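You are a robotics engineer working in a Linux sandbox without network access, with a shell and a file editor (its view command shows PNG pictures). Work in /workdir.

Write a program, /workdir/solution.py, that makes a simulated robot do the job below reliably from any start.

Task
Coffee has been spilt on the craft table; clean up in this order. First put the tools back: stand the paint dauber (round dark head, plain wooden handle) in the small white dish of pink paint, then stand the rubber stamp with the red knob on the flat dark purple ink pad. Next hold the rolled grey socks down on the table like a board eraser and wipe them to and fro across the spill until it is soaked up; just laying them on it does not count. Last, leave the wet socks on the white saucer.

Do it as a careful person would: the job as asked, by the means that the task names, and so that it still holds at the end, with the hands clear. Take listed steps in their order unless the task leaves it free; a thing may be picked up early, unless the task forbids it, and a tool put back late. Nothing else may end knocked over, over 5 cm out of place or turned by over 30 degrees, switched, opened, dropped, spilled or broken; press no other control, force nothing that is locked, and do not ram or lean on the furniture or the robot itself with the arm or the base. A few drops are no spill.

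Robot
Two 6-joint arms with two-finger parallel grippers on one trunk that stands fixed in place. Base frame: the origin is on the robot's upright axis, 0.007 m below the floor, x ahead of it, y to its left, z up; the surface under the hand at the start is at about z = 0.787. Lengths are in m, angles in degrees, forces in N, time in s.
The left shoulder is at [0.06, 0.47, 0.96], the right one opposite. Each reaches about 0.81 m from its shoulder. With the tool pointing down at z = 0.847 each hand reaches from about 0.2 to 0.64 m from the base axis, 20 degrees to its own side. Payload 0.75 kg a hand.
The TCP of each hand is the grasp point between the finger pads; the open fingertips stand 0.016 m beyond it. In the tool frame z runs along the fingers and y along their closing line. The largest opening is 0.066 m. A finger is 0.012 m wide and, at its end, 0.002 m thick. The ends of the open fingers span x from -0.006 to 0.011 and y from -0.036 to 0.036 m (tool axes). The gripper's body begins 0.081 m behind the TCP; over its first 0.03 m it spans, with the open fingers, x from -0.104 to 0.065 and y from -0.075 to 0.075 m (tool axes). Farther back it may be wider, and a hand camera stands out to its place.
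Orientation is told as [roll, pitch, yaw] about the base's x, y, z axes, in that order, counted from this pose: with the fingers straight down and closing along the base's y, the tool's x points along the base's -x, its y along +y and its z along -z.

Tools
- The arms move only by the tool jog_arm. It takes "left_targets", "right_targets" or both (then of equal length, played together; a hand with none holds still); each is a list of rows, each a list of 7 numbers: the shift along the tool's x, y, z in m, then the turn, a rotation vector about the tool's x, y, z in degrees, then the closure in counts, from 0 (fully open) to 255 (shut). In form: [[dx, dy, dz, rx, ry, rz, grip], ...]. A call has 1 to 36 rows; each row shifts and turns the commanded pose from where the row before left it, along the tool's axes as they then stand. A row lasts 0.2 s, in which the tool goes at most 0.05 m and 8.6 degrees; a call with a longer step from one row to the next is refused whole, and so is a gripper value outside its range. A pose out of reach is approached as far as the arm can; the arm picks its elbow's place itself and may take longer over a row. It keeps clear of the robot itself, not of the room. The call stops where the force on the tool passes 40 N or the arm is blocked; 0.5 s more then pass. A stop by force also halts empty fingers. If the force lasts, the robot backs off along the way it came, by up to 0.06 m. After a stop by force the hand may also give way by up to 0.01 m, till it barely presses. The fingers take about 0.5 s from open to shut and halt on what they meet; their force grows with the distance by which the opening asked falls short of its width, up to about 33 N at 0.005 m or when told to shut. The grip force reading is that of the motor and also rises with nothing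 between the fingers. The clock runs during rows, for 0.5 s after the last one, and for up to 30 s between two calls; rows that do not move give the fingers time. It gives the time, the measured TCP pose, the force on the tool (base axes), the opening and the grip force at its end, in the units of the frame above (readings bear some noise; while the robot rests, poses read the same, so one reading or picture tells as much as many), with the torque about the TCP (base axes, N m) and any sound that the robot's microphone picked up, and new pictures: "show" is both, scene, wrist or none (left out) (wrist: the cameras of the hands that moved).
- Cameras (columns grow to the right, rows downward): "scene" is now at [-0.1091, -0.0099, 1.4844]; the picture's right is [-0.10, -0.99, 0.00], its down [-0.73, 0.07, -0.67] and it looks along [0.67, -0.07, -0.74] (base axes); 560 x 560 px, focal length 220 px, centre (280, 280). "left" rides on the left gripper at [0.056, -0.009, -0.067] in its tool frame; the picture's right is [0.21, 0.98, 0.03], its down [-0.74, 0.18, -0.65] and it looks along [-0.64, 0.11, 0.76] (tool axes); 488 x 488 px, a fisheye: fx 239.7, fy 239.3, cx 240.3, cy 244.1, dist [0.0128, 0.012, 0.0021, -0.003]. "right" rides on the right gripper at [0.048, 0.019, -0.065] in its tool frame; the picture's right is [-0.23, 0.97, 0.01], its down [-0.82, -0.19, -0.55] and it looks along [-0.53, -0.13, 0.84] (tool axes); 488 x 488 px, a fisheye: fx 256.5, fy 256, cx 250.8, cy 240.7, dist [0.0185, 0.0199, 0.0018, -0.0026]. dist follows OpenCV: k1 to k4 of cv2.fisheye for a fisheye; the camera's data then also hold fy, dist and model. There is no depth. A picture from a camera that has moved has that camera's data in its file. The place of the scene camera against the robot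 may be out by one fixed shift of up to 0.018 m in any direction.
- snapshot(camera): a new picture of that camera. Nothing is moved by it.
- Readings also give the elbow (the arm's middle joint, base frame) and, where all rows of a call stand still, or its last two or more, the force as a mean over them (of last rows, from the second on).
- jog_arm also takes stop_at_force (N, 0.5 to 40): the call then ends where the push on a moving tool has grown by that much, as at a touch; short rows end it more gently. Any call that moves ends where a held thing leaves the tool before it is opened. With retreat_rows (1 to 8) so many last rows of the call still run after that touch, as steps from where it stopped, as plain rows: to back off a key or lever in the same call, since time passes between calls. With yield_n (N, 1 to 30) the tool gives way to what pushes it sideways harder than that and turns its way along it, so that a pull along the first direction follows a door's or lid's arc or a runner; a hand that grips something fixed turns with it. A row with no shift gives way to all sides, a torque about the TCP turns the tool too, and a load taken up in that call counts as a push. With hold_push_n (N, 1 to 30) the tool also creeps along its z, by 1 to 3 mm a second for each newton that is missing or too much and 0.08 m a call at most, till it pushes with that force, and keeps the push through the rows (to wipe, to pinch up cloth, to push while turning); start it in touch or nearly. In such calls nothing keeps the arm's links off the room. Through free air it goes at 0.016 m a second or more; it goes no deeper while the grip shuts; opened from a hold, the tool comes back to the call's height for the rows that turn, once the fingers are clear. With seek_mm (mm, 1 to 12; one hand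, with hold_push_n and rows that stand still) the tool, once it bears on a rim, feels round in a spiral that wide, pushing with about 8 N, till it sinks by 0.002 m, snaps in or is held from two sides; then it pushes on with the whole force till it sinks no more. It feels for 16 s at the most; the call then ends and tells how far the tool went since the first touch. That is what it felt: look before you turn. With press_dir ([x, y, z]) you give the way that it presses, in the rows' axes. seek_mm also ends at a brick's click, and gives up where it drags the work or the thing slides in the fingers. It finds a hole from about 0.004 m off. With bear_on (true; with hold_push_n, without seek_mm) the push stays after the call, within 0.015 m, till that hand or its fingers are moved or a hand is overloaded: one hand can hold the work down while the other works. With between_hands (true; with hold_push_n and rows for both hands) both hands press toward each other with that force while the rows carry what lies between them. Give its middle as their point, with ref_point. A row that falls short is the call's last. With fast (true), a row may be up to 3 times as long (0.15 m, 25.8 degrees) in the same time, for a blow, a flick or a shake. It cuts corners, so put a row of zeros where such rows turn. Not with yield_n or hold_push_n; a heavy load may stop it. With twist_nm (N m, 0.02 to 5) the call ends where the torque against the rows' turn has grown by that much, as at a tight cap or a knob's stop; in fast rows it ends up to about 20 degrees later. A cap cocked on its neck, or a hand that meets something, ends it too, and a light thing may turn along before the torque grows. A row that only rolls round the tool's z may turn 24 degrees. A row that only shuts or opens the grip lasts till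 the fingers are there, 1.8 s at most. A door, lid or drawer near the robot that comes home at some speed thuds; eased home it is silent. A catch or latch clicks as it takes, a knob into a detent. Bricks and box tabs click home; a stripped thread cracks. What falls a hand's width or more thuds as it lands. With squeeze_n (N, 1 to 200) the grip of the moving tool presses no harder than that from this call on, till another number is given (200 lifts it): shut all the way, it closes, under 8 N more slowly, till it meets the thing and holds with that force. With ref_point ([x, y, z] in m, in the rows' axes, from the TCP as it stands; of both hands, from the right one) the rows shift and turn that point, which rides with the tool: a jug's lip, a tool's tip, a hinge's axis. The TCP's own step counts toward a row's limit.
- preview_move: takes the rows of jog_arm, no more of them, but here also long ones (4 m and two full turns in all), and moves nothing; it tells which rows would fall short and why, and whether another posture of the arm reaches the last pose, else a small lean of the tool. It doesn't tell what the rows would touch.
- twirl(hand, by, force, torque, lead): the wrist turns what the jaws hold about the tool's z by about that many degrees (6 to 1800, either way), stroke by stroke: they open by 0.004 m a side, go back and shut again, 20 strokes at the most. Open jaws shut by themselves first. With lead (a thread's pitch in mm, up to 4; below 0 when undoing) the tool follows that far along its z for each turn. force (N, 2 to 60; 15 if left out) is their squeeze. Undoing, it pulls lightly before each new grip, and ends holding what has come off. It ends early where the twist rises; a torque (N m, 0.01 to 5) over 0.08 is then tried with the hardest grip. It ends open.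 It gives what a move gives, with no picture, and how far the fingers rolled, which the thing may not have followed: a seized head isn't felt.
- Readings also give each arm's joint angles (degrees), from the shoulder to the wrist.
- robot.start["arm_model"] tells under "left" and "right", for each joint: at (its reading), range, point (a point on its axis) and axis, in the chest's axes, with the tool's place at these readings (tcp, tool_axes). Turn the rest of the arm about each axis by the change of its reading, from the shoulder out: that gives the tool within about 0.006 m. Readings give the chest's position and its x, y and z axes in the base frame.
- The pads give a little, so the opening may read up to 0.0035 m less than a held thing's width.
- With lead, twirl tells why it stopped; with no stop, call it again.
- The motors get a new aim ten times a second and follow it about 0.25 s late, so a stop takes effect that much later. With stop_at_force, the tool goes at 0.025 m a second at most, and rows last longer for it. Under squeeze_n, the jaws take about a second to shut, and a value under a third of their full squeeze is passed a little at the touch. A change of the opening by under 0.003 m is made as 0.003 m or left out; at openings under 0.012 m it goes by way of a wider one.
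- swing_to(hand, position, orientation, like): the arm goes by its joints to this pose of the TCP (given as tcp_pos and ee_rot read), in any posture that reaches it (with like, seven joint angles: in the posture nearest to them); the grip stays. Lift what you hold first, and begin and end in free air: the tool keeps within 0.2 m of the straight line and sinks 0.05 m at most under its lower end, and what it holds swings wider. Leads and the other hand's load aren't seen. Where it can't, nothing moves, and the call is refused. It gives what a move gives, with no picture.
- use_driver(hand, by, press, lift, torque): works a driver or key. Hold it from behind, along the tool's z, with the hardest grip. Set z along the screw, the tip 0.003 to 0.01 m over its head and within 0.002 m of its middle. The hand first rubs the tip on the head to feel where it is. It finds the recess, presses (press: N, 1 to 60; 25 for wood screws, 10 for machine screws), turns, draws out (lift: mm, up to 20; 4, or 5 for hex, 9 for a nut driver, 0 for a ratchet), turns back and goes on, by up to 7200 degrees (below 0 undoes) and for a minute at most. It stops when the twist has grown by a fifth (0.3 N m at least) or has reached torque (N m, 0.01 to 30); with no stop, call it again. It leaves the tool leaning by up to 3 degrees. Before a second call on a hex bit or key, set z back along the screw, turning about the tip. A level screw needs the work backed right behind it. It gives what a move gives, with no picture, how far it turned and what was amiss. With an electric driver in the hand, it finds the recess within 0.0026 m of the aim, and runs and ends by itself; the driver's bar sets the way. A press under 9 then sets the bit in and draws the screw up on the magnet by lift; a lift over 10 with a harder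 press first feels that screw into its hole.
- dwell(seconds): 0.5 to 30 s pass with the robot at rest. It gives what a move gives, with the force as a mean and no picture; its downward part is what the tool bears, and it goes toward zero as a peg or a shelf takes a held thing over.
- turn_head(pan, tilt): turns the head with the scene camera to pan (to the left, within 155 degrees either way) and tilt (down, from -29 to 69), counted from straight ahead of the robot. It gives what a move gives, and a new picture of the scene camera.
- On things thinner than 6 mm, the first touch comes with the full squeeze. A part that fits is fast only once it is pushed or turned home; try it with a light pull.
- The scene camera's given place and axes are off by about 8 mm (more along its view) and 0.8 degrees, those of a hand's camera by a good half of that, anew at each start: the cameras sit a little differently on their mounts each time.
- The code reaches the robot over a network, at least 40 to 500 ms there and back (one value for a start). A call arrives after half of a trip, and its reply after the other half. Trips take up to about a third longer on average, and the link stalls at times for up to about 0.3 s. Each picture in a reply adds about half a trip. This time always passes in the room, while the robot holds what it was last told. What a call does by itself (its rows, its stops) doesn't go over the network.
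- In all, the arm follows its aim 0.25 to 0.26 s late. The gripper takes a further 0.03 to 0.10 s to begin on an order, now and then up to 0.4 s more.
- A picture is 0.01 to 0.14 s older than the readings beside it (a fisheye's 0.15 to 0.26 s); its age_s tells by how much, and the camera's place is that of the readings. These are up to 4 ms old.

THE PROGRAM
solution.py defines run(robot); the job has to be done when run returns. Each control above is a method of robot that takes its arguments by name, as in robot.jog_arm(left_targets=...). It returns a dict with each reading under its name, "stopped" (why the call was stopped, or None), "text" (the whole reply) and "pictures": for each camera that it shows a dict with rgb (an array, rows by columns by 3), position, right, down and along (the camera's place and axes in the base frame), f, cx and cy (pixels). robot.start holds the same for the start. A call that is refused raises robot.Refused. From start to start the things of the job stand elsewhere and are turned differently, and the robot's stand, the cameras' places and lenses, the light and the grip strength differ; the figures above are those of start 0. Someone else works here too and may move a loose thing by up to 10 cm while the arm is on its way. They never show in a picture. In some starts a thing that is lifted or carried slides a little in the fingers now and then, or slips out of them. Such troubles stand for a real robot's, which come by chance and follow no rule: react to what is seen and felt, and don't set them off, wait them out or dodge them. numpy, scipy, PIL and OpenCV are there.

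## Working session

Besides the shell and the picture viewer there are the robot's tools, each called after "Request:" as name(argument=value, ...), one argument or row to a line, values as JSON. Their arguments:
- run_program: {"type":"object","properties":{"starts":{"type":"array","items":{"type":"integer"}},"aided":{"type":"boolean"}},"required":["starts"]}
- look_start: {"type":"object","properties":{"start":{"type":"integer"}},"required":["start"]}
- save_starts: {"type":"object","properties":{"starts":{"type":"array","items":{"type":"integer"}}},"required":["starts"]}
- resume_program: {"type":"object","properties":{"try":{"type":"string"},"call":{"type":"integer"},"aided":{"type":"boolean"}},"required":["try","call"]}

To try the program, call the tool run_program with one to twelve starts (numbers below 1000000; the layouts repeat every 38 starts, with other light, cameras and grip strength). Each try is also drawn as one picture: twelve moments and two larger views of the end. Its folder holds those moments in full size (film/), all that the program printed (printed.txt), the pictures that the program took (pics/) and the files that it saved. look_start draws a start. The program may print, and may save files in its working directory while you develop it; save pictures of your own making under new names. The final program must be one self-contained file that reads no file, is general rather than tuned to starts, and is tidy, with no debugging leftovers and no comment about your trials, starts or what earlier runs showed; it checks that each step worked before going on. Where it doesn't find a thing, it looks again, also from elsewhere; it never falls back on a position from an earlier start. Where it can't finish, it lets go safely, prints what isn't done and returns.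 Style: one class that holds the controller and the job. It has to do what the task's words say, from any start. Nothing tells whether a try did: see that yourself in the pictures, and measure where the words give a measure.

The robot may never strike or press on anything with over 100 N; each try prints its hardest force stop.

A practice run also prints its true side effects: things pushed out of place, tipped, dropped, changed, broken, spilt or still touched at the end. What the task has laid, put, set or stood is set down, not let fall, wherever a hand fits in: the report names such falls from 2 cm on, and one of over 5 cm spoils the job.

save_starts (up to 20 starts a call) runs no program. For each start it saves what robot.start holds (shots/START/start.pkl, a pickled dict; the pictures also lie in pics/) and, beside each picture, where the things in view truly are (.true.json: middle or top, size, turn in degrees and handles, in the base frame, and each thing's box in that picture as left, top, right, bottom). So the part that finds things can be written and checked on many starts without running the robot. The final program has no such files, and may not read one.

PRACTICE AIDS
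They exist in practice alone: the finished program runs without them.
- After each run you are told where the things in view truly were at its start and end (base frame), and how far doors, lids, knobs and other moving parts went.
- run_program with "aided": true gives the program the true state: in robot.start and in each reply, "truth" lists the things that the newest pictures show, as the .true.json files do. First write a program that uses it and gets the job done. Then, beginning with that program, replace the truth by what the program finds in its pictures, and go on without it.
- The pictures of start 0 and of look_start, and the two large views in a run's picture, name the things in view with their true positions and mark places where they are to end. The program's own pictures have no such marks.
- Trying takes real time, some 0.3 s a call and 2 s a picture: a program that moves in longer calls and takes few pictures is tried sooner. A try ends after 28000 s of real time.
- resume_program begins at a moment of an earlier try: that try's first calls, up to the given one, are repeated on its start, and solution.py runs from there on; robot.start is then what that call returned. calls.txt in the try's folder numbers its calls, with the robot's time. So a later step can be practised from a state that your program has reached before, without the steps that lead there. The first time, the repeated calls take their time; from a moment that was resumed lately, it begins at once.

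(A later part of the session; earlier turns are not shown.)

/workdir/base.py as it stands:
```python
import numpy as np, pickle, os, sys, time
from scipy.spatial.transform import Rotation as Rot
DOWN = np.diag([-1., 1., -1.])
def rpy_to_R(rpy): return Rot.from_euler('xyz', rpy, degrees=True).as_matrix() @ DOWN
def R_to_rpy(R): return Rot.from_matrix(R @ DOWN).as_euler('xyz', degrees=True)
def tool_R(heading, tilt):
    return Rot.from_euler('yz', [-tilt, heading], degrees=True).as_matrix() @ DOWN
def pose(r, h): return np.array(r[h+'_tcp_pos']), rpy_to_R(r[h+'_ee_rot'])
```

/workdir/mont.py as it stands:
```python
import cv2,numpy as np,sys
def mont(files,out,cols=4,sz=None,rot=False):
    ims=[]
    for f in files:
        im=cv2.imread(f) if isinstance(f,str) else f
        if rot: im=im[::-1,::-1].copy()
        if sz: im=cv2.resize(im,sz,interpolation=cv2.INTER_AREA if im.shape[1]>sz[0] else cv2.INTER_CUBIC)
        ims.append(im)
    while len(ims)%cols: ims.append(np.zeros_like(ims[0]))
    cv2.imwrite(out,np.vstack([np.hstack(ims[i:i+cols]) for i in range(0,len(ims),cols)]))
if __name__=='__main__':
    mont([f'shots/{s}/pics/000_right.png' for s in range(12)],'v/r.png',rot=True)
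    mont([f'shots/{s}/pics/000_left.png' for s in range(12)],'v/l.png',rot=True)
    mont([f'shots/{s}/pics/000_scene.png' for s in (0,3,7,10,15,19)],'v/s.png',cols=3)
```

View /workdir/v/a.png

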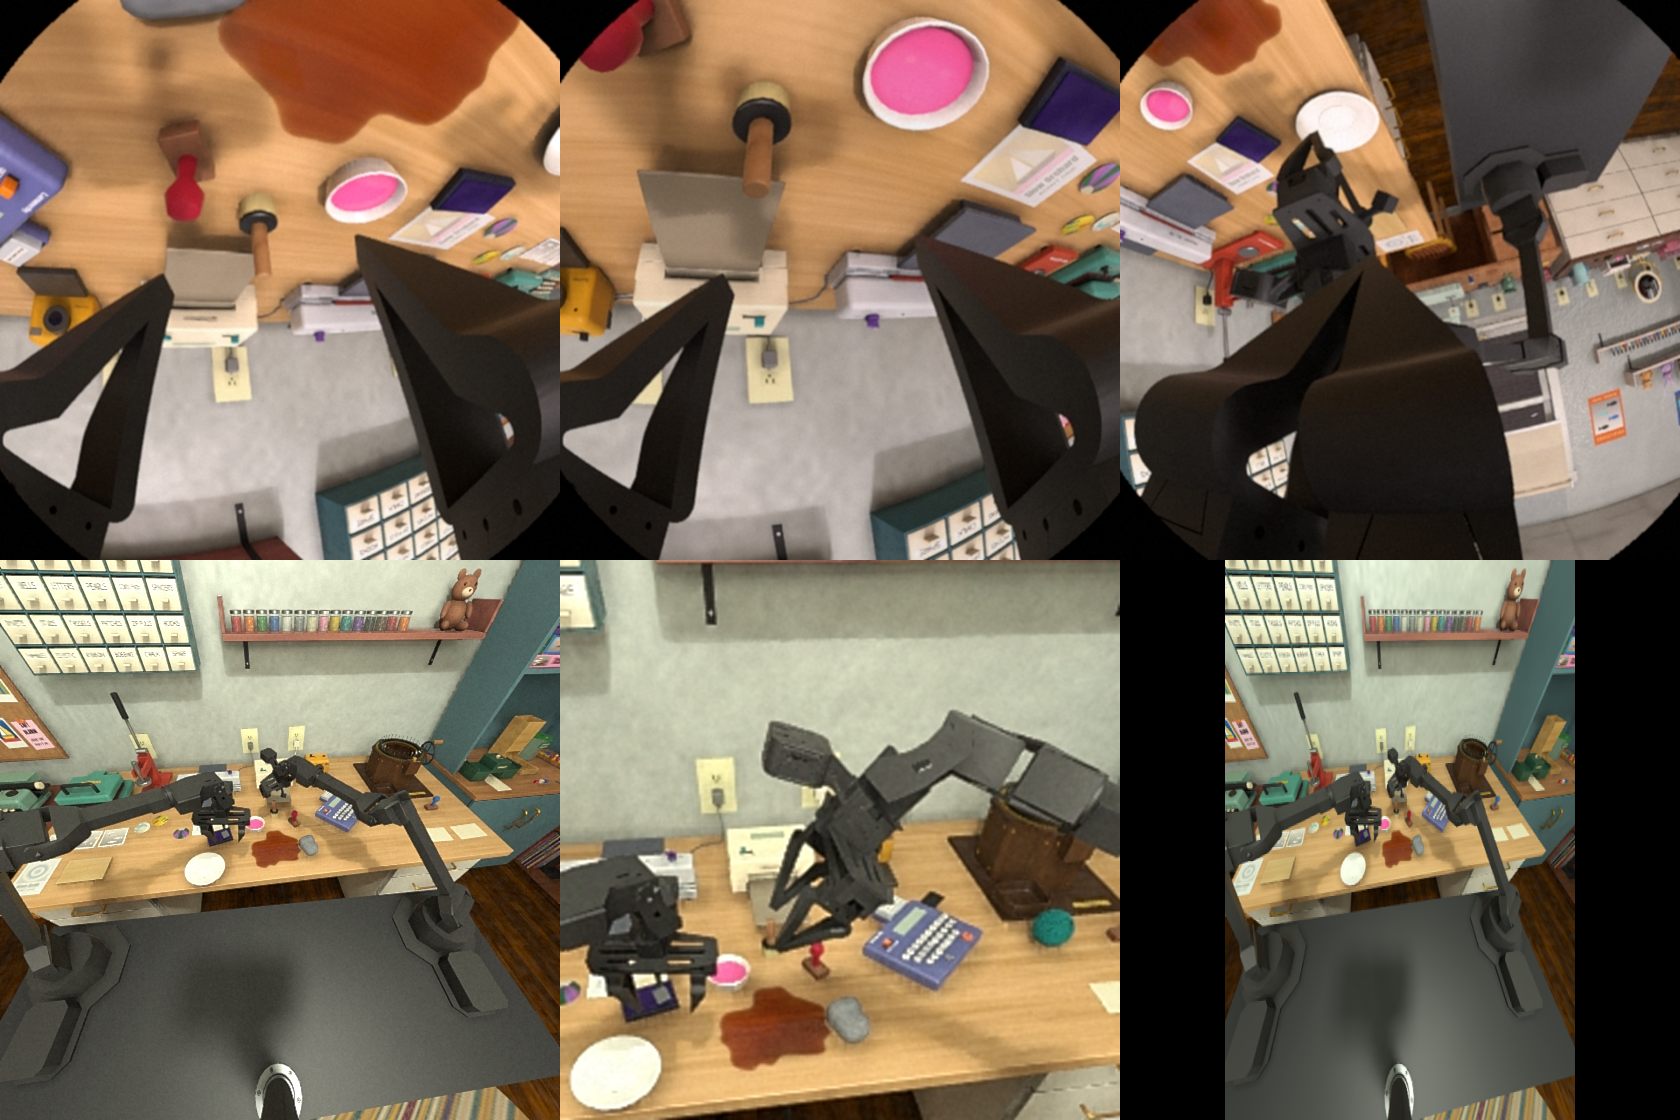

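View /workdir/runs/002_start0/film.png

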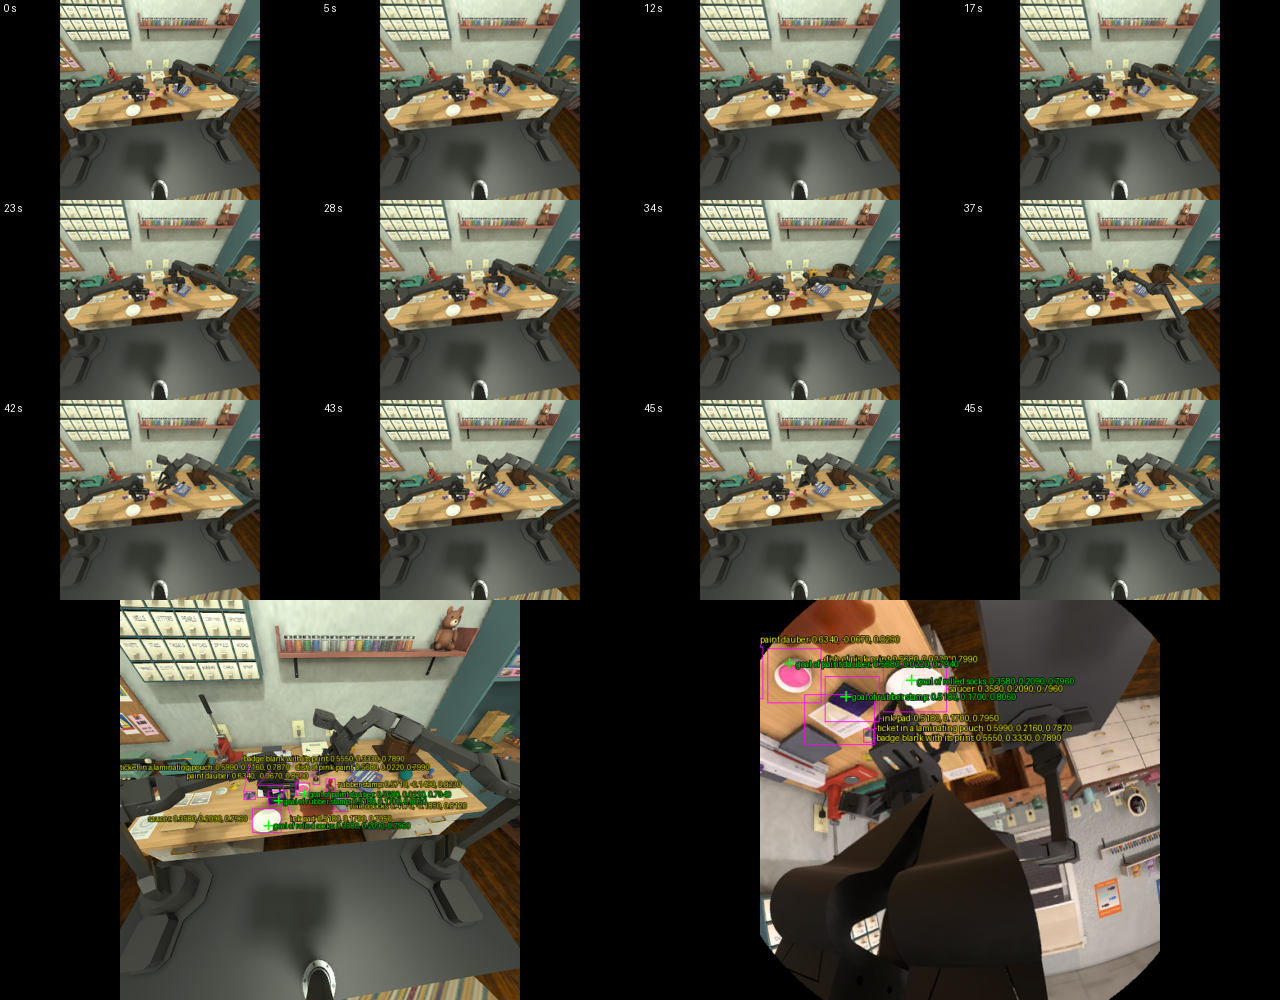

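```bash
cd /workdir; cat >> base.py <<'E'
SIDE={'left':-1.,'right':1.}
L1,L2,L3,BEND=0.3059,0.3,0.1997,11.31
def shoulder(h): return np.array([0.06,-0.47*SIDE[h],0.96])
C_=np.array([[0,0,1.],[0,1,0],[-1,0,0]])
def fk(h,q):
    s=SIDE[h]
    Rz=Rot.from_euler('z',s*q[0],degrees=True).as_matrix()
    a,b=np.radians([q[1]+BEND,q[1]+q[2]])
    w=shoulder(h)+Rz@np.array([L1*np.sin(a)+L2*np.sin(b),0,L1*np.cos(a)+L2*np.cos(b)])
    R=Rz@Rot.from_euler('y',b-np.pi/2).as_matrix()@Rot.from_euler('XYX',[s*q[3],q[4],s*q[5]],degrees=True).as_matrix()@C_
    return w+L3*R[:,2],R
def ik(h,p,R):
    s=SIDE[h]
    w=p-L3*R[:,2]-shoulder(h)
    az=np.arctan2(w[1],w[0]); r=np.hypot(w[0],w[1]); d=np.linalg.norm(w)
    e=np.arccos(np.clip((d*d-L1*L1-L2*L2)/(2*L1*L2),-1,1))
    a=np.arctan2(r,w[2])-np.arctan2(L2*np.sin(e),L1+L2*np.cos(e))
    M=Rot.from_euler('ZY',[az,a+e-np.pi/2]).as_matrix().T@R@C_.T
    x=Rot.from_matrix(M).as_euler('XYX',degrees=True)
    return np.array([s*np.degrees(az),np.degrees(a)-BEND,np.degrees(e)+BEND,s*x[0],x[1],s*x[2]])
def jq(r,h): return np.delete(np.array(r[h+'_joint angles']),2)
E
python3 - <<'E'
from base import *
np.set_printoptions(precision=2,suppress=True,linewidth=200)
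log=pickle.load(open('runs/002_start0/log.pkl','rb'))
h='right';ql=None
for tag,cp,cR,r in log:
    q=jq(r,h); p,R=pose(r,h); qc=ik(h,cp,cR); qm=ik(h,p,R)
    if ql is None: ql=qm
    print(tag,(fk(h,q)[0]-p)*1000, 'moved',qm-ql,'cmd-q',qc-qm); ql=qm
print(fk('left',jq(r,'left')),pose(r,'left'))
E
```

```text
go [0.23 0.33 0.52] moved [0. 0. 0. 0. 0. 0.] cmd-q [0. 0. 0. 0. 0. 0.]
go [0.23 0.33 0.52] moved [0. 0. 0. 0. 0. 0.] cmd-q [0. 0. 0. 0. 0. 0.]
go [0.23 0.33 0.52] moved [0. 0. 0. 0. 0. 0.] cmd-q [0. 0. 0. 0. 0. 0.]
go [-0.35  0.63 -0.02] moved [-0.09  0.07  8.74 -0.   -8.81  0.  ] cmd-q [ 0.09 -0.07  0.82 -0.   -0.75 -0.01]
go [ 0.    0.47 -0.17] moved [ 0.05 -0.02  0.2   0.   -0.18  0.05] cmd-q [ 0.04 -0.05  0.62 -0.   -0.57 -0.06]
go [0.15 0.43 0.27] moved [ 0.01 -0.06 -8.67  0.03  9.01 -0.08] cmd-q [ 0.03  0.01 -0.27 -0.03 -0.03  0.03]
go [0.21 0.43 0.31] moved [ 0.01 -0.04 -0.14 -0.01  0.04  0.01] cmd-q [ 0.02  0.05 -0.13 -0.01 -0.06  0.02]
go [ 0.32 -0.05  0.29] moved [ -4.65   6.46 -10.07   0.01   3.13  -4.65] cmd-q [-0.32  0.89 -0.51 -0.07 -0.03 -0.34]
go [ 0.11  0.08 -0.32] moved [ 4.46 -5.    9.38  0.02 -2.82  4.45] cmd-q [ 0.21 -1.4   0.56 -0.04 -0.36  0.22]
go [0.14 0.31 0.11] moved [  4.22   6.61 -11.38  -0.07   3.14   4.23] cmd-q [ 0.03  0.76 -0.75  0.07  0.4   0.04]
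go [ 0.02  0.65 -0.34] moved [-3.88 -6.39 11.19  0.08 -3.17 -3.89] cmd-q [-0.13 -1.62  0.75 -0.05 -0.34 -0.12]
dwell [ 0.17  0.07 -0.35] moved [-0.03 -0.1   0.2  -0.   -0.1  -0.03] cmd-q [-0.09 -1.52  0.56 -0.05 -0.24 -0.09]
go [ 0.25  0.47 -0.54] moved [-0.03 -0.07  0.47 -0.   -0.39 -0.03] cmd-q [-0.07 -1.48  0.52 -0.05 -0.24 -0.06]
go [-0.1   0.16 -0.1 ] moved [ 0.02  0.05  0.28 -0.06 -0.25  0.01] cmd-q [-0.09 -1.56  0.67  0.02 -0.39 -0.07]
go [ 0.06  0.5  -0.1 ] moved [-0.01 -0.27  0.8  -0.   -0.53 -0.01] cmd-q [-0.08 -1.31  0.28  0.02 -0.25 -0.06]
go [ 0.11  0.64 -0.07] moved [-0.04 -0.11  0.42  0.06 -0.39 -0.03] cmd-q [-0.04 -1.22  0.28 -0.05 -0.26 -0.03]
go [ 0.07  0.55 -0.25] moved [ 0.01 -0.01  0.28 -0.01 -0.41  0.01] cmd-q [-0.05 -1.24  0.41 -0.03 -0.24 -0.04]
go [ 0.54 -0.02  0.06] moved [-0.    0.06  0.38  0.01 -0.3  -0.01] cmd-q [-0.04 -1.31  0.44 -0.05 -0.33 -0.03]
go [-0.22  0.18 -0.35] moved [ 0.   -0.    0.02 -0.   -0.02 -0.  ] cmd-q [-0.04 -1.29  0.01 -0.05  0.08 -0.03]
go [0.05 0.7  0.09] moved [-0.03  0.01 -0.03  0.03  0.3  -0.03] cmd-q [-0.01 -1.28 -0.38 -0.07  0.17  0.  ]
go [-0.1   0.35 -0.22] moved [ 0.02 -0.02 -0.43 -0.01  0.31  0.02] cmd-q [-0.04 -1.23 -0.37 -0.06  0.25 -0.02]
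go [-0.17  0.21 -0.51] moved [ 0.03  0.02 -0.48 -0.06  0.54  0.03] cmd-q [-0.07 -1.22 -0.31  0.    0.11 -0.05]
go [ 0.29  0.61 -0.03] moved [ 0.01 -0.06 -0.23  0.    0.28  0.01] cmd-q [-0.08 -1.13 -0.5   0.    0.22 -0.07]
go [ 0.02  0.42 -0.54] moved [-0.04  0.01 -0.52  0.06  0.43 -0.04] cmd-q [-0.04 -1.11 -0.41 -0.06  0.18 -0.03]
go [ 0.02  0.37 -0.37] moved [-0.17 -0.01 -0.46 -0.05  0.04 -0.17] cmd-q [-0.08 -0.84 -0.32 -0.02  0.24 -0.07]
go [ 0.1   0.51 -0.42] moved [-0.19  0.01 -0.32 -0.02  0.17 -0.19] cmd-q [-0.1  -0.59 -0.37 -0.    0.17 -0.09]
go [ 0.28  0.34 -0.57] moved [-0.19 -0.01 -0.32  0.05  0.11 -0.18] cmd-q [-0.12 -0.31 -0.42 -0.05  0.16 -0.12]
go [ 0.18  0.66 -0.6 ] moved [-0.36 -0.05 -0.34  0.05  0.17 -0.36] cmd-q [ 0.03  0.01 -0.46 -0.1   0.1   0.02]
go [ 0.65  0.15 -0.24] moved [-0.06  0.01 -0.24 -0.09  0.03 -0.07] cmd-q [-0.12  0.28 -0.6  -0.01  0.18 -0.12]
go [ 0.47 -0.05  0.17] moved [-0.22  0.05 -0.63  0.04  0.22 -0.21] cmd-q [-0.11  0.5  -0.35 -0.06  0.07 -0.12]
go [ 0.3   0.39 -0.55] moved [-0.06 -0.01  0.01  0.   -0.    0.04] cmd-q [ 0.16  0.23  0.03 -0.05 -0.04  0.05]
go [ 0.4   0.29 -0.55] moved [ 0.02  0.   -0.   -0.    0.   -0.08] cmd-q [ 0.35 -0.05  0.41 -0.05 -0.15  0.34]
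go [ 0.1   0.44 -0.37] moved [0.35 0.04 0.07 0.01 0.02 0.35] cmd-q [ 0.21 -0.36  0.71 -0.06 -0.28  0.2 ]
go [ 0.65  0.18 -0.09] moved [ 0.21 -0.06  0.23 -0.06 -0.1   0.21] cmd-q [ 0.21 -0.57  0.85  0.   -0.28  0.21]
go [ 0.65  0.21 -0.31] moved [ 0.27 -0.03  0.69  0.05 -0.1   0.17] cmd-q [ 0.15 -0.81  0.53 -0.05 -0.28  0.25]
go [0.12 0.74 0.04] moved [ 0.22 -0.01  0.38 -0.05 -0.15  0.21] cmd-q [ 0.15 -1.07  0.51  0.   -0.22  0.25]
go [0.27 0.17 0.02] moved [-12.37  -1.18  30.03   0.29 -65.7  -50.24] cmd-q [-0.1   0.83  0.19 -0.34 -0.52 -0.03]
go [ 0.65  0.35 -0.19] moved [ -0.08   8.41 -11.4    0.35   3.19  -0.43] cmd-q [-0.02  1.02 -1.26 -0.69  0.54  0.4 ]
go [-0.06  0.28 -0.71] moved [ -0.03   9.33 -15.2   -0.22   5.96   0.18] cmd-q [ 0.02  0.98 -1.12 -0.47  0.34  0.22]
go [-0.01  0.36 -0.62] moved [ -0.01  11.67 -20.01  -0.06   8.44   0.08] cmd-q [ 0.03  0.4  -0.43 -0.41  0.13  0.13]
go [0.12 0.47 0.16] moved [  0.01   9.1  -16.67  -0.05   7.67   0.08] cmd-q [ 0.01  0.44 -0.6  -0.36  0.16  0.05]
go [-0.08  0.55 -0.42] moved [ -0.    12.02 -23.74  -0.04  11.32   0.07] cmd-q [ 0.02  0.92 -1.11 -0.32  0.59 -0.02]
go [-0.17  0.29 -0.25] moved [ 0.02  0.85 -1.23 -0.01  0.68  0.02] cmd-q [ 0.    2.9  -5.12 -0.31  2.32 -0.04]
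go [-0.17  0.29 -0.25] moved [0. 0. 0. 0. 0. 0.] cmd-q [ 0.    3.13 -5.12 -0.31  2.09 -0.04]
go [ 0.06 -0.05 -0.85] moved [ -0.01 -34.63  66.41   0.09 -29.98  -0.12] cmd-q [ 0.01  1.97 -5.88 -0.4   2.21  0.08]
swing [0.66 0.39 0.3 ] moved [ 17.42 -27.02  -4.83  24.99  30.41 -35.88] cmd-q [ 0.32 -1.97 -1.01  0.07  0.27  0.04]
go [-0.05  0.21  0.12] moved [ 0.07  0.05 -0.17  0.14  0.23 -0.1 ] cmd-q [ 0.25 -2.01 -0.84 -0.07  0.04  0.15]
go [ 0.23  0.16 -0.38] moved [ 0.23 -0.08 -0.14 -0.32  0.13  0.16] cmd-q [ 0.02 -1.94 -0.7   0.25 -0.09 -0.01]
(array([0.34, 0.11, 0.99]), array([[-1.  ,  0.  , -0.01],
       [-0.  ,  1.  ,  0.01],
       [ 0.01,  0.01, -1.  ]])) (array([0.34, 0.11, 0.99]), array([[-1.  ,  0.  , -0.01],
       [ 0.  ,  1.  ,  0.01],
       [ 0.01,  0.01, -1.  ]]))
```

```bash
cd /workdir; cat >> base.py <<'E'
import cv2
class Cam:
    def __init__(s,pic):
        s.rgb=pic['rgb']; s.p=np.array(pic['position'],float)
        A=np.array([pic['right'],pic['down'],pic['along']],float).T
        s.R=Rot.from_matrix(A).as_matrix()
        s.f=np.array([pic['f'],pic.get('fy',pic['f'])]); s.c=np.array([pic['cx'],pic['cy']])
        s.k=np.array(pic['dist']) if pic.get('model')=='fisheye' else None
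    def project(s,P):
        X=(np.asarray(P,float)-s.p)@s.R
        if s.k is None: return X[...,:2]/np.maximum(X[...,2:],1e-6)*s.f+s.c
        r=np.maximum(np.hypot(X[...,0],X[...,1]),1e-9); t=np.arctan2(r,X[...,2])
        td=t*(1+s.k[0]*t**2+s.k[1]*t**4+s.k[2]*t**6+s.k[3]*t**8)
        return X[...,:2]*(td/r)[...,None]*s.f+s.c
    def ray(s,uv):
        m=(np.asarray(uv,float)-s.c)/s.f
        if s.k is None:
            d=np.concatenate([m,np.ones_like(m[...,:1])],-1); d/=np.linalg.norm(d,axis=-1,keepdims=True)
        else:
            td=np.maximum(np.linalg.norm(m,axis=-1),1e-9); t=td.copy()
            for _ in range(8): t=td/(1+s.k[0]*t**2+s.k[1]*t**4+s.k[2]*t**6+s.k[3]*t**8)
            d=np.concatenate([m*(np.sin(t)/td)[...,None],np.cos(t)[...,None]],-1)
        return d@s.R.T
    def hit(s,uv,z):
        d=s.ray(uv); return s.p+d*((z-s.p[2])/d[...,2])[...,None]
E
python3 - <<'E'
from base import *
from mont import mont
ims=[]
for s in range(6):
    d=pickle.load(open(f'shots/{s}/start.pkl','rb'))
    for h in ['left','right']:
        p,R=pose(d,h); c=Cam(d['pictures'][h])
        im=(255*(c.rgb[...,::-1]/255.)**.6).astype(np.uint8); im=cv2.resize(im,None,fx=2,fy=2,interpolation=cv2.INTER_CUBIC)
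        for y in(-.033,.033):
            for x in(-.006,.006):
                u=c.project(p+R@[x,y,.016])*2+.5
                cv2.circle(im,tuple(int(v) for v in u),3,(0,255,0) if x>0 else (0,0,255),-1)
        ims.append(im[300:650,180:800])
mont(ims,'v/a.png',cols=3)
E
```

```text
(no output)
```

View /workdir/v/a.png

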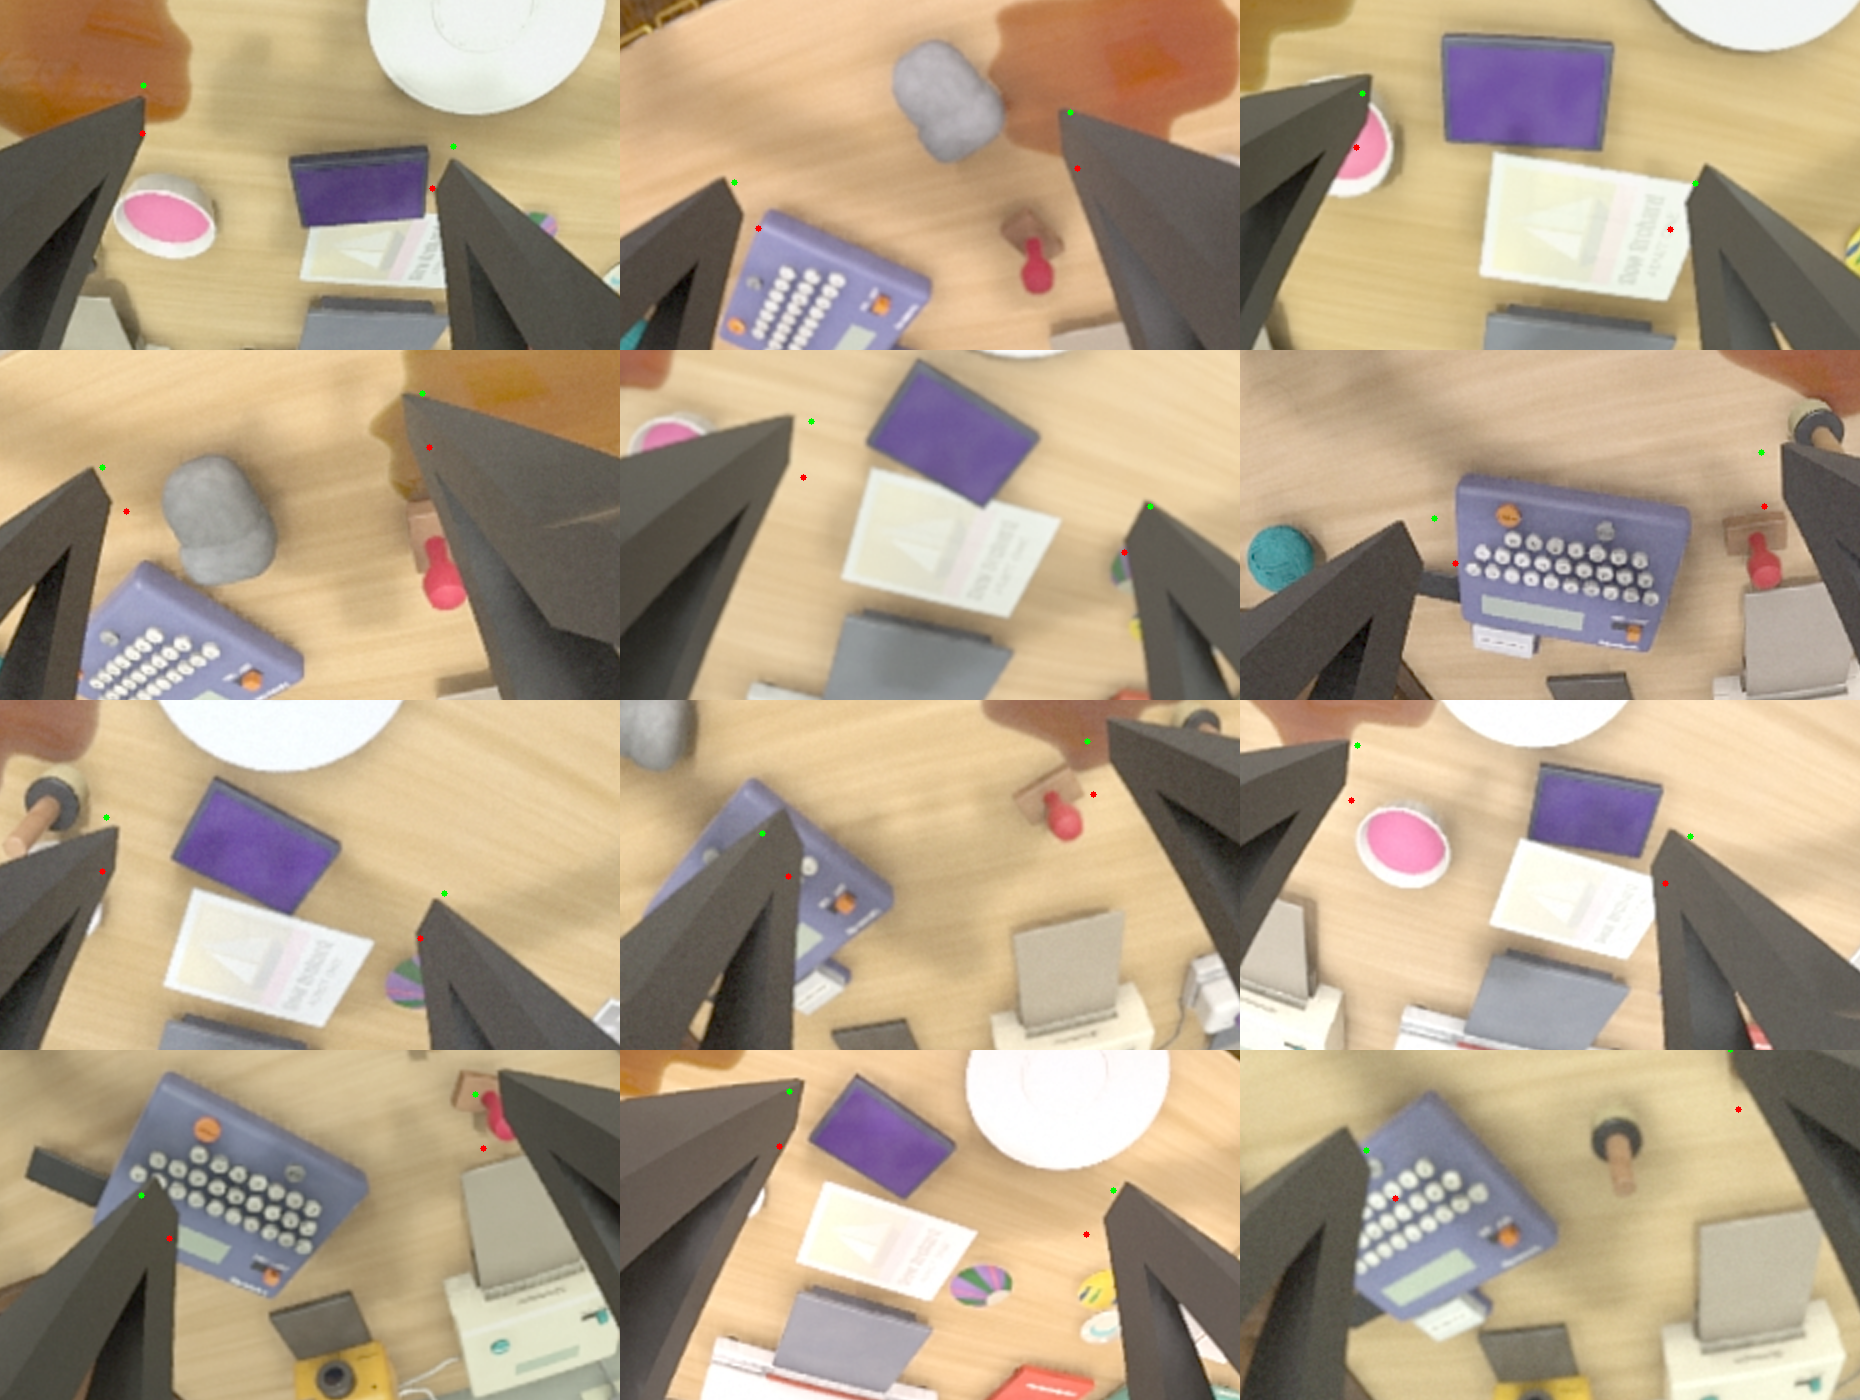

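```bash
cd /workdir; cat > motion.py <<'E'
DEAD=np.array([0.12,1.0,0.55,0.05,0.25,0.1])
class Mover:
    def __init__(s,robot):
        s.robot=robot; s.r=robot.start; s.log=[]
        s.cmd={h:pose(s.r,h) for h in SIDE}
        s.grip={h:0 for h in SIDE}
        s.play={h:np.zeros(6) for h in SIDE}
        s.bias={h:np.zeros(6) for h in SIDE}
        s.truth={}
        s.take(s.r,'start')
    def take(s,r,tag):
        if 'time' in r: s.r=r
        for t in r.get('truth',[]):
            if t['name']=='rubber stamp' and t['centre'][1]<-.6: continue
            s.truth[t['name']]=t
        s.log.append(dict(tag=tag,r={**{k:v for k,v in s.r.items() if k not in('text','pictures','truth')},'pictures':r['pictures']},truth=dict(s.truth),cmd=dict(s.cmd)))
    def pose(s,h): return pose(s.r,h)
    def go(s,h,path,step=0.03,show='none',learn=True,tag='',**kw):
        p0,R0=s.pose(h); poses=[]
        for j,(p,R) in enumerate(path):
            p=np.array(p,float); rv=Rot.from_matrix(R0.T@R).as_rotvec()
            n=max(1,int(np.ceil(max(np.linalg.norm(p-p0)/step,np.degrees(np.linalg.norm(rv))/6))))
            ts=list(np.arange(1,n+1)/n)
            if j==len(path)-1: ts[-1:]=[1-.45/n,1-.12/n,1]
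            poses+=[(p0+(p-p0)*t,R0@Rot.from_rotvec(rv*t).as_matrix()) for t in ts]
            p0,R0=p,R
        q0=ik(h,*s.pose(h)); qs=q0; cp,cR=s.cmd[h]; rows=[]
        for p,R in poses:
            q=ik(h,p,R)
            s.play[h]=np.clip(s.play[h]+np.clip((q-q0)/0.1,-1,1),-1,1); q0=q
            p,R=fk(h,q+s.bias[h]+DEAD*s.play[h])
            rv=Rot.from_matrix(cR.T@R).as_rotvec(); d=p-cp
            n=max(1,int(np.ceil(max(np.linalg.norm(d)/.049,np.degrees(np.linalg.norm(rv))/8.5))))
            for k in range(n):
                rows.append([float(x) for x in (*(cR.T@d/n),*np.degrees(rv/n),s.grip[h])]); cR=cR@Rot.from_rotvec(rv/n).as_matrix()
            cp=p
        s.cmd[h]=(cp,cR)
        for i in range(0,len(rows),36):
            r=s.robot.jog_arm(**{h+'_targets':rows[i:i+36]},show=show if i+36>=len(rows) else 'none',**kw)
            s.take(r,tag)
            extra=[l for l in r['text'].split('\n') if not l.startswith(('left_','right_','chest','head','time','right joints','left joints'))]
            if r['stopped'] or extra: print('   !!',r['stopped'],extra)
            if r['stopped']:
                s.cmd[h]=fk(h,ik(h,*s.pose(h))+s.bias[h]); s.play[h]*=0; break
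        p,R=s.pose(h); lag=ik(h,*s.cmd[h])-ik(h,p,R)
        if learn: s.bias[h]=lag-DEAD*s.play[h]
        print(f"{tag:8s}t{r['time']} to",np.round(p0,3),'err',np.round((p-p0)*1000,1),np.round(Rot.from_matrix(R@R0.T).as_rotvec(degrees=True),1),'lag',np.round(lag[[0,1,2,4]],2),'play',np.round(s.play[h][[0,1,2,4]],1),'F',r[h+'_ft_force'],r[h+'_opening'])
        return r
    def settle(s,h,p,R,tol=0.0015,**kw):
        for i in range(4):
            s.go(h,[(p,R)],**kw)
            if np.linalg.norm(s.pose(h)[0]-p)<tol: break
    def snap(s,c,tag=''):
        r=s.robot.snapshot(camera=c); s.take(r,tag); return r['pictures'][c]
    def close(s,h,g,**kw):
        s.grip[h]=g
        r=s.robot.jog_arm(**{h+'_targets':[[0,0,0,0,0,0,g]]*2},show='none',**kw); s.take(r,'grip')
        print('grip',r['time'],r[h+'_opening'],r[h+'_finger_force'],r['stopped'])
E
cat > exp2.py <<'E'
def run(robot):
    np.set_printoptions(precision=4,suppress=True,linewidth=200)
    m=Mover(robot); h='right'; Z=np.array([0,0,1.])
    try:
        m.go('left',[((.3,.4,1.08),tool_R(-20,0))])
        def T(n): return np.array(m.truth[n]['centre'])
        def rep(n):
            t=m.truth[n]; p,R=m.pose(h); print('   TRUTH',n,t['centre'],t['yaw'],t['tilt'],t['foot_top_z'],'minus tcp',np.round((T(n)-p)*1000))
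        def az(p): d=p-shoulder(h); return np.degrees(np.arctan2(d[1],d[0]))
        z0=m.truth['rolled socks']['foot_top_z'][0]
        for n,g,gz,pz,tilt in [('paint dauber','dish of pink paint',.065,.007,25),('rubber stamp','ink pad',.058,.015,45)]:
            p=T(n); p[2]=z0+gz; R=tool_R(az(p),tilt)
            for up in (.14,.08,.045,0):
                m.settle(h,p+Z*up,R,tag=n[:5]); m.snap(h,n)
            m.close(h,255); m.snap(h,n); rep(n)
            m.settle(h,p+Z*.05,R,tag='lift'); m.snap(h,n); rep(n)
            m.go(h,[(p+Z*.11,R)])
            q=T(g); q[2]=z0+gz+pz; R=tool_R(az(q),tilt)
            for up in (.1,.04,.01,0,-.004):
                m.settle(h,q+Z*up,R,tag='place',learn=up>0); m.snap(h,g); rep(n)
                if up>0.02: q[:2]+=(T(g)-T(n))[:2]
            m.close(h,0); m.go(h,[(q+Z*.1,R)],show='wrist',tag='away'); rep(n)
        n='rolled socks'
        p=T(n); p[2]=z0+.032
        hd=(m.truth[n]['yaw']+90-az(p)+90)%180-90+az(p); R=tool_R(hd,15)
        for up in (.16,.09,.05,0):
            m.settle(h,p+Z*up,R,tag='socks'); m.snap(h,n)
        rep(n); m.close(h,255); m.snap(h,n); rep(n)
        m.settle(h,p+Z*.05,R,tag='lift'); m.snap(h,n); rep(n)
        m.snap('scene')
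        c=T('dish of pink paint')+(-.14,-.07,0); c[2]=p[2]; R=tool_R(az(c),15)
        m.settle(h,c+Z*.04,R); m.settle(h,c+Z*.01,R); m.go(h,[(c-Z*.008,R)],learn=False,show='wrist');rep(n)
        for k in range(2):
            m.go(h,[(c+(0,.07,-.008),R)],step=.015,learn=False,show='wrist',tag='wipe');rep(n)
            m.go(h,[(c+(0,-.07,-.008),R)],step=.015,learn=False,show='wrist',tag='wipe');rep(n)
            m.go(h,[(c+(0,-.07,.05),R),(c+(0.05,-.07,.15),R)],show='both',tag='look');rep(n)
            if k==0:
                m.settle(h,c+(0,-.07,.01),R); m.go(h,[(c+(0,-.07,-.008),R)],learn=False)
    finally:
        pickle.dump(m.log,open('log.pkl','wb'))
E
cat base.py motion.py exp2.py > solution.py
```

```text
(no output)
```

Request:
run_program(
  starts=[2],
  aided=true,
)

```text
start 2: the program ran to its end; ended at 165 s after 121 calls; force stops 0; side effects: socks is still touched; picture: runs/003_start2/film.png
truly, at the start (base frame, m): paint dauber middle [0.464, -0.143, 0.819], turned 46.0 degrees; dish of pink paint middle [0.51, -0.054, 0.789], turned -39.0 degrees; rubber stamp middle [0.559, -0.197, 0.813], turned 89.0 degrees; ink pad middle [0.44, 0.132, 0.785], turned 75.0 degrees; rolled socks middle [0.305, -0.254, 0.802], turned -2.0 degrees; saucer middle [0.301, 0.13, 0.787], turned 170.0 degrees; label maker clear button middle [0.513, -0.32, 0.816], slid to -0.0 (shut 0.0, open 0.003); label maker print button middle [0.484, -0.394, 0.816], slid to -0.0 (shut 0.0, open 0.003); label maker c key middle [0.534, -0.332, 0.816], slid to -0.0 (shut 0.0, open 0.003); label maker v key middle [0.528, -0.348, 0.816], slid to -0.0 (shut 0.0, open 0.003); label maker x key middle [0.541, -0.315, 0.816], slid to -0.0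 (shut 0.0, open 0.003); label maker b key middle [0.521, -0.365, 0.816], slid to -0.0 (shut 0.0, open 0.003); ticket in a laminating pouch middle [0.537, 0.16, 0.777], turned 180.0 degrees; label maker z key middle [0.548, -0.298, 0.816], slid to -0.0 (shut 0.0, open 0.003); label maker n key middle [0.514, -0.382, 0.816], slid to -0.0 (shut 0.0, open 0.003); label maker m key middle [0.508, -0.399, 0.816], slid to -0.0 (shut 0.0, open 0.003)
truly, at the end (base frame, m): paint dauber middle [0.51, -0.054, 0.825], turned 47.0 degrees; dish of pink paint middle [0.51, -0.054, 0.789], turned -39.0 degrees; rubber stamp middle [0.443, 0.135, 0.829], turned 120.0 degrees; ink pad middle [0.44, 0.133, 0.785], turned 75.0 degrees; rolled socks middle [0.424, -0.194, 0.956], turned -41.0 degrees; saucer middle [0.301, 0.13, 0.787], turned 170.0 degrees; label maker clear button middle [0.513, -0.32, 0.816], slid to -0.0 (shut 0.0, open 0.003); label maker z key middle [0.548, -0.298, 0.816], slid to -0.0 (shut 0.0, open 0.003); label maker x key middle [0.541, -0.315, 0.816], slid to -0.0 (shut 0.0, open 0.003); label maker c key middle [0.534, -0.332, 0.816], slid to -0.0 (shut 0.0, open 0.003); label maker a key middle [0.57, -0.298, 0.816], slid to -0.0 (shut 0.0, open 0.003); label maker s key middle [0.564, -0.314, 0.816], slid to -0.0 (shut 0.0, open 0.003); label maker v key middle [0.528, -0.348, 0.816], slid to -0.0 (shut 0.0, open 0.003); label maker d key middle [0.557, -0.331, 0.816], slid to -0.0 (shut 0.0, open 0.003); label maker b key middle [0.521, -0.365, 0.816], slid to -0.0 (shut 0.0, open 0.003); label maker q key middle [0.593, -0.297, 0.816], slid to -0.0 (shut 0.0, open 0.003)
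truly, parts that move: label maker clear button slides from 0 (shut) to 3 (open) mm: -0 at the start, -0 to -0 on the way, -0 at the end; label maker print button slides from 0 (shut) to 3 (open) mm: -0 at the start, -0 to -0 on the way, -0 at the end; label maker c key slides from 0 (shut) to 3 (open) mm: -0 at the start, -0 to -0 on the way, -0 at the end; label maker v key slides from 0 (shut) to 3 (open) mm: -0 at the start, -0 to -0 on the way, -0 at the end; label maker x key slides from 0 (shut) to 3 (open) mm: -0 at the start, -0 to -0 on the way, -0 at the end; label maker b key slides from 0 (shut) to 3 (open) mm: -0 at the start, -0 to -0 on the way, -0 at the end; label maker z key slides from 0 (shut) to 3 (open) mm: -0 at the start, -0 to -0 on the way, -0 at the end; label maker n key slides from 0 (shut) to 3 (open) mm: -0 at the start, -0 to -0 on the way, -0 at the end
-3. ] [-0.1  0.2 -0.2] lag [ 0.26 -0.52  0.03  0.13] play [-0.1  0.   1.  -1. ] F [4.5, 4.1, -1.8] 0.0378
        t141.4 to [ 0.37  -0.124  0.819] err [1.2 1.6 2.4] [-0.1  0.1  0.1] lag [ 0.37 -0.85 -0.38 -0.12] play [ 1.  -0.3 -1.   1. ] F [-3.7, -4.9, -5.1] 0.0378
        t142.9 to [ 0.37  -0.124  0.801] err [0.7 1.6 7.1] [ 0.6 -0.7  0.2] lag [ 0.26  1.39  0.51 -0.49] play [ 0.8  1.   1.  -1. ] F [1.6, -0.2, 14.6] 0.0378
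   TRUTH rolled socks [0.371, -0.119, 0.803] -38.0 3 [0.776, 0.83] minus tcp [ 0.  3. -5.]
wipe    t145.2 to [ 0.37  -0.054  0.801] err [ 3.3 -0.7  7.3] [ 0.6 -0.9  0.5] lag [ 0.64  1.45 -0.9   0.45] play [ 1.  1. -1.  1.] F [-8.0, -14.8, 8.9] 0.0378
   TRUTH rolled socks [0.373, -0.051, 0.804] -39.0 4 [0.776, 0.831] minus tcp [-0.  4. -4.]
wipe    t148.4 to [ 0.37  -0.194  0.801] err [1.2 5.6 7.5] [ 1.3 -0.9  0. ] lag [-0.2  -0.64  0.71  0.  ] play [-1. -1.  1. -1.] F [9.1, 11.5, -0.5] 0.0378
   TRUTH rolled socks [0.37, -0.184, 0.803] -38.0 2 [0.777, 0.829] minus tcp [-1.  4. -5.]
look    t150.9 to [ 0.42  -0.194  0.959] err [-1.4  0.8  1.7] [ 0.5 -0.3  0.1] lag [ 0.04  0.41 -0.88  0.43] play [-1.   0.5 -1.   1. ] F [-9.2, -6.5, -5.1] 0.0378
   TRUTH rolled socks [0.421, -0.193, 0.955] -40.0 4 [0.927, 0.983] minus tcp [ 2.  0. -6.]
        t153.3 to [ 0.37  -0.194  0.819] err [ 0.2 -1.3 -1.6] [-0.3  0.3  0.2] lag [ 0.45  0.67  0.33 -0.33] play [ 1.  1.  1. -1.] F [1.6, 1.7, 5.6] 0.0378
        t154.7 to [ 0.37  -0.194  0.819] err [-0.8  0.2 -1.2] [ 0.1 -0.1  0.2] lag [ 0.37 -1.4   0.1   0.06] play [ 1. -1.  1. -1.] F [11.7, 8.4, -6.4] 0.0378
        t156.0 to [ 0.37  -0.194  0.801] err [1.4 1.6 7.4] [ 0.5 -0.5  0. ] lag [ 0.23  1.61  0.2  -0.34] play [ 0.2  1.   1.  -1. ] F [-3.4, -4.8, 17.0] 0.0378
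wipe    t159.2 to [ 0.37  -0.054  0.801] err [4.7 0.7 7. ] [-0.  -0.6  0.2] lag [ 0.59  0.99 -0.2  -0.27] play [ 1.  1. -1.  1.] F [-8.7, -15.1, 9.1] 0.0378
   TRUTH rolled socks [0.375, -0.051, 0.804] -39.0 4 [0.776, 0.831] minus tcp [ 0.  2. -4.]
wipe    t162.5 to [ 0.37  -0.194  0.801] err [2.2 5.9 7.4] [ 0.8 -0.8 -0.1] lag [-0.33 -0.72  0.69 -0.07] play [-1. -1.  1. -1.] F [8.4, 11.6, -0.6] 0.0378
   TRUTH rolled socks [0.371, -0.184, 0.803] -38.0 3 [0.777, 0.829] minus tcp [-1.  4. -5.]
look    t164.9 to [ 0.42  -0.194  0.959] err [0.7 0.8 2.6] [ 0.1  0.1 -0.3] lag [ 0.1   0.04 -0.42  0.02] play [-1.   0.5 -1.   1. ] F [-8.6, -6.1, -4.9] 0.0378
   TRUTH rolled socks [0.424, -0.194, 0.956] -41.0 4 [0.928, 0.984] minus tcp [ 3. -1. -6.]
```

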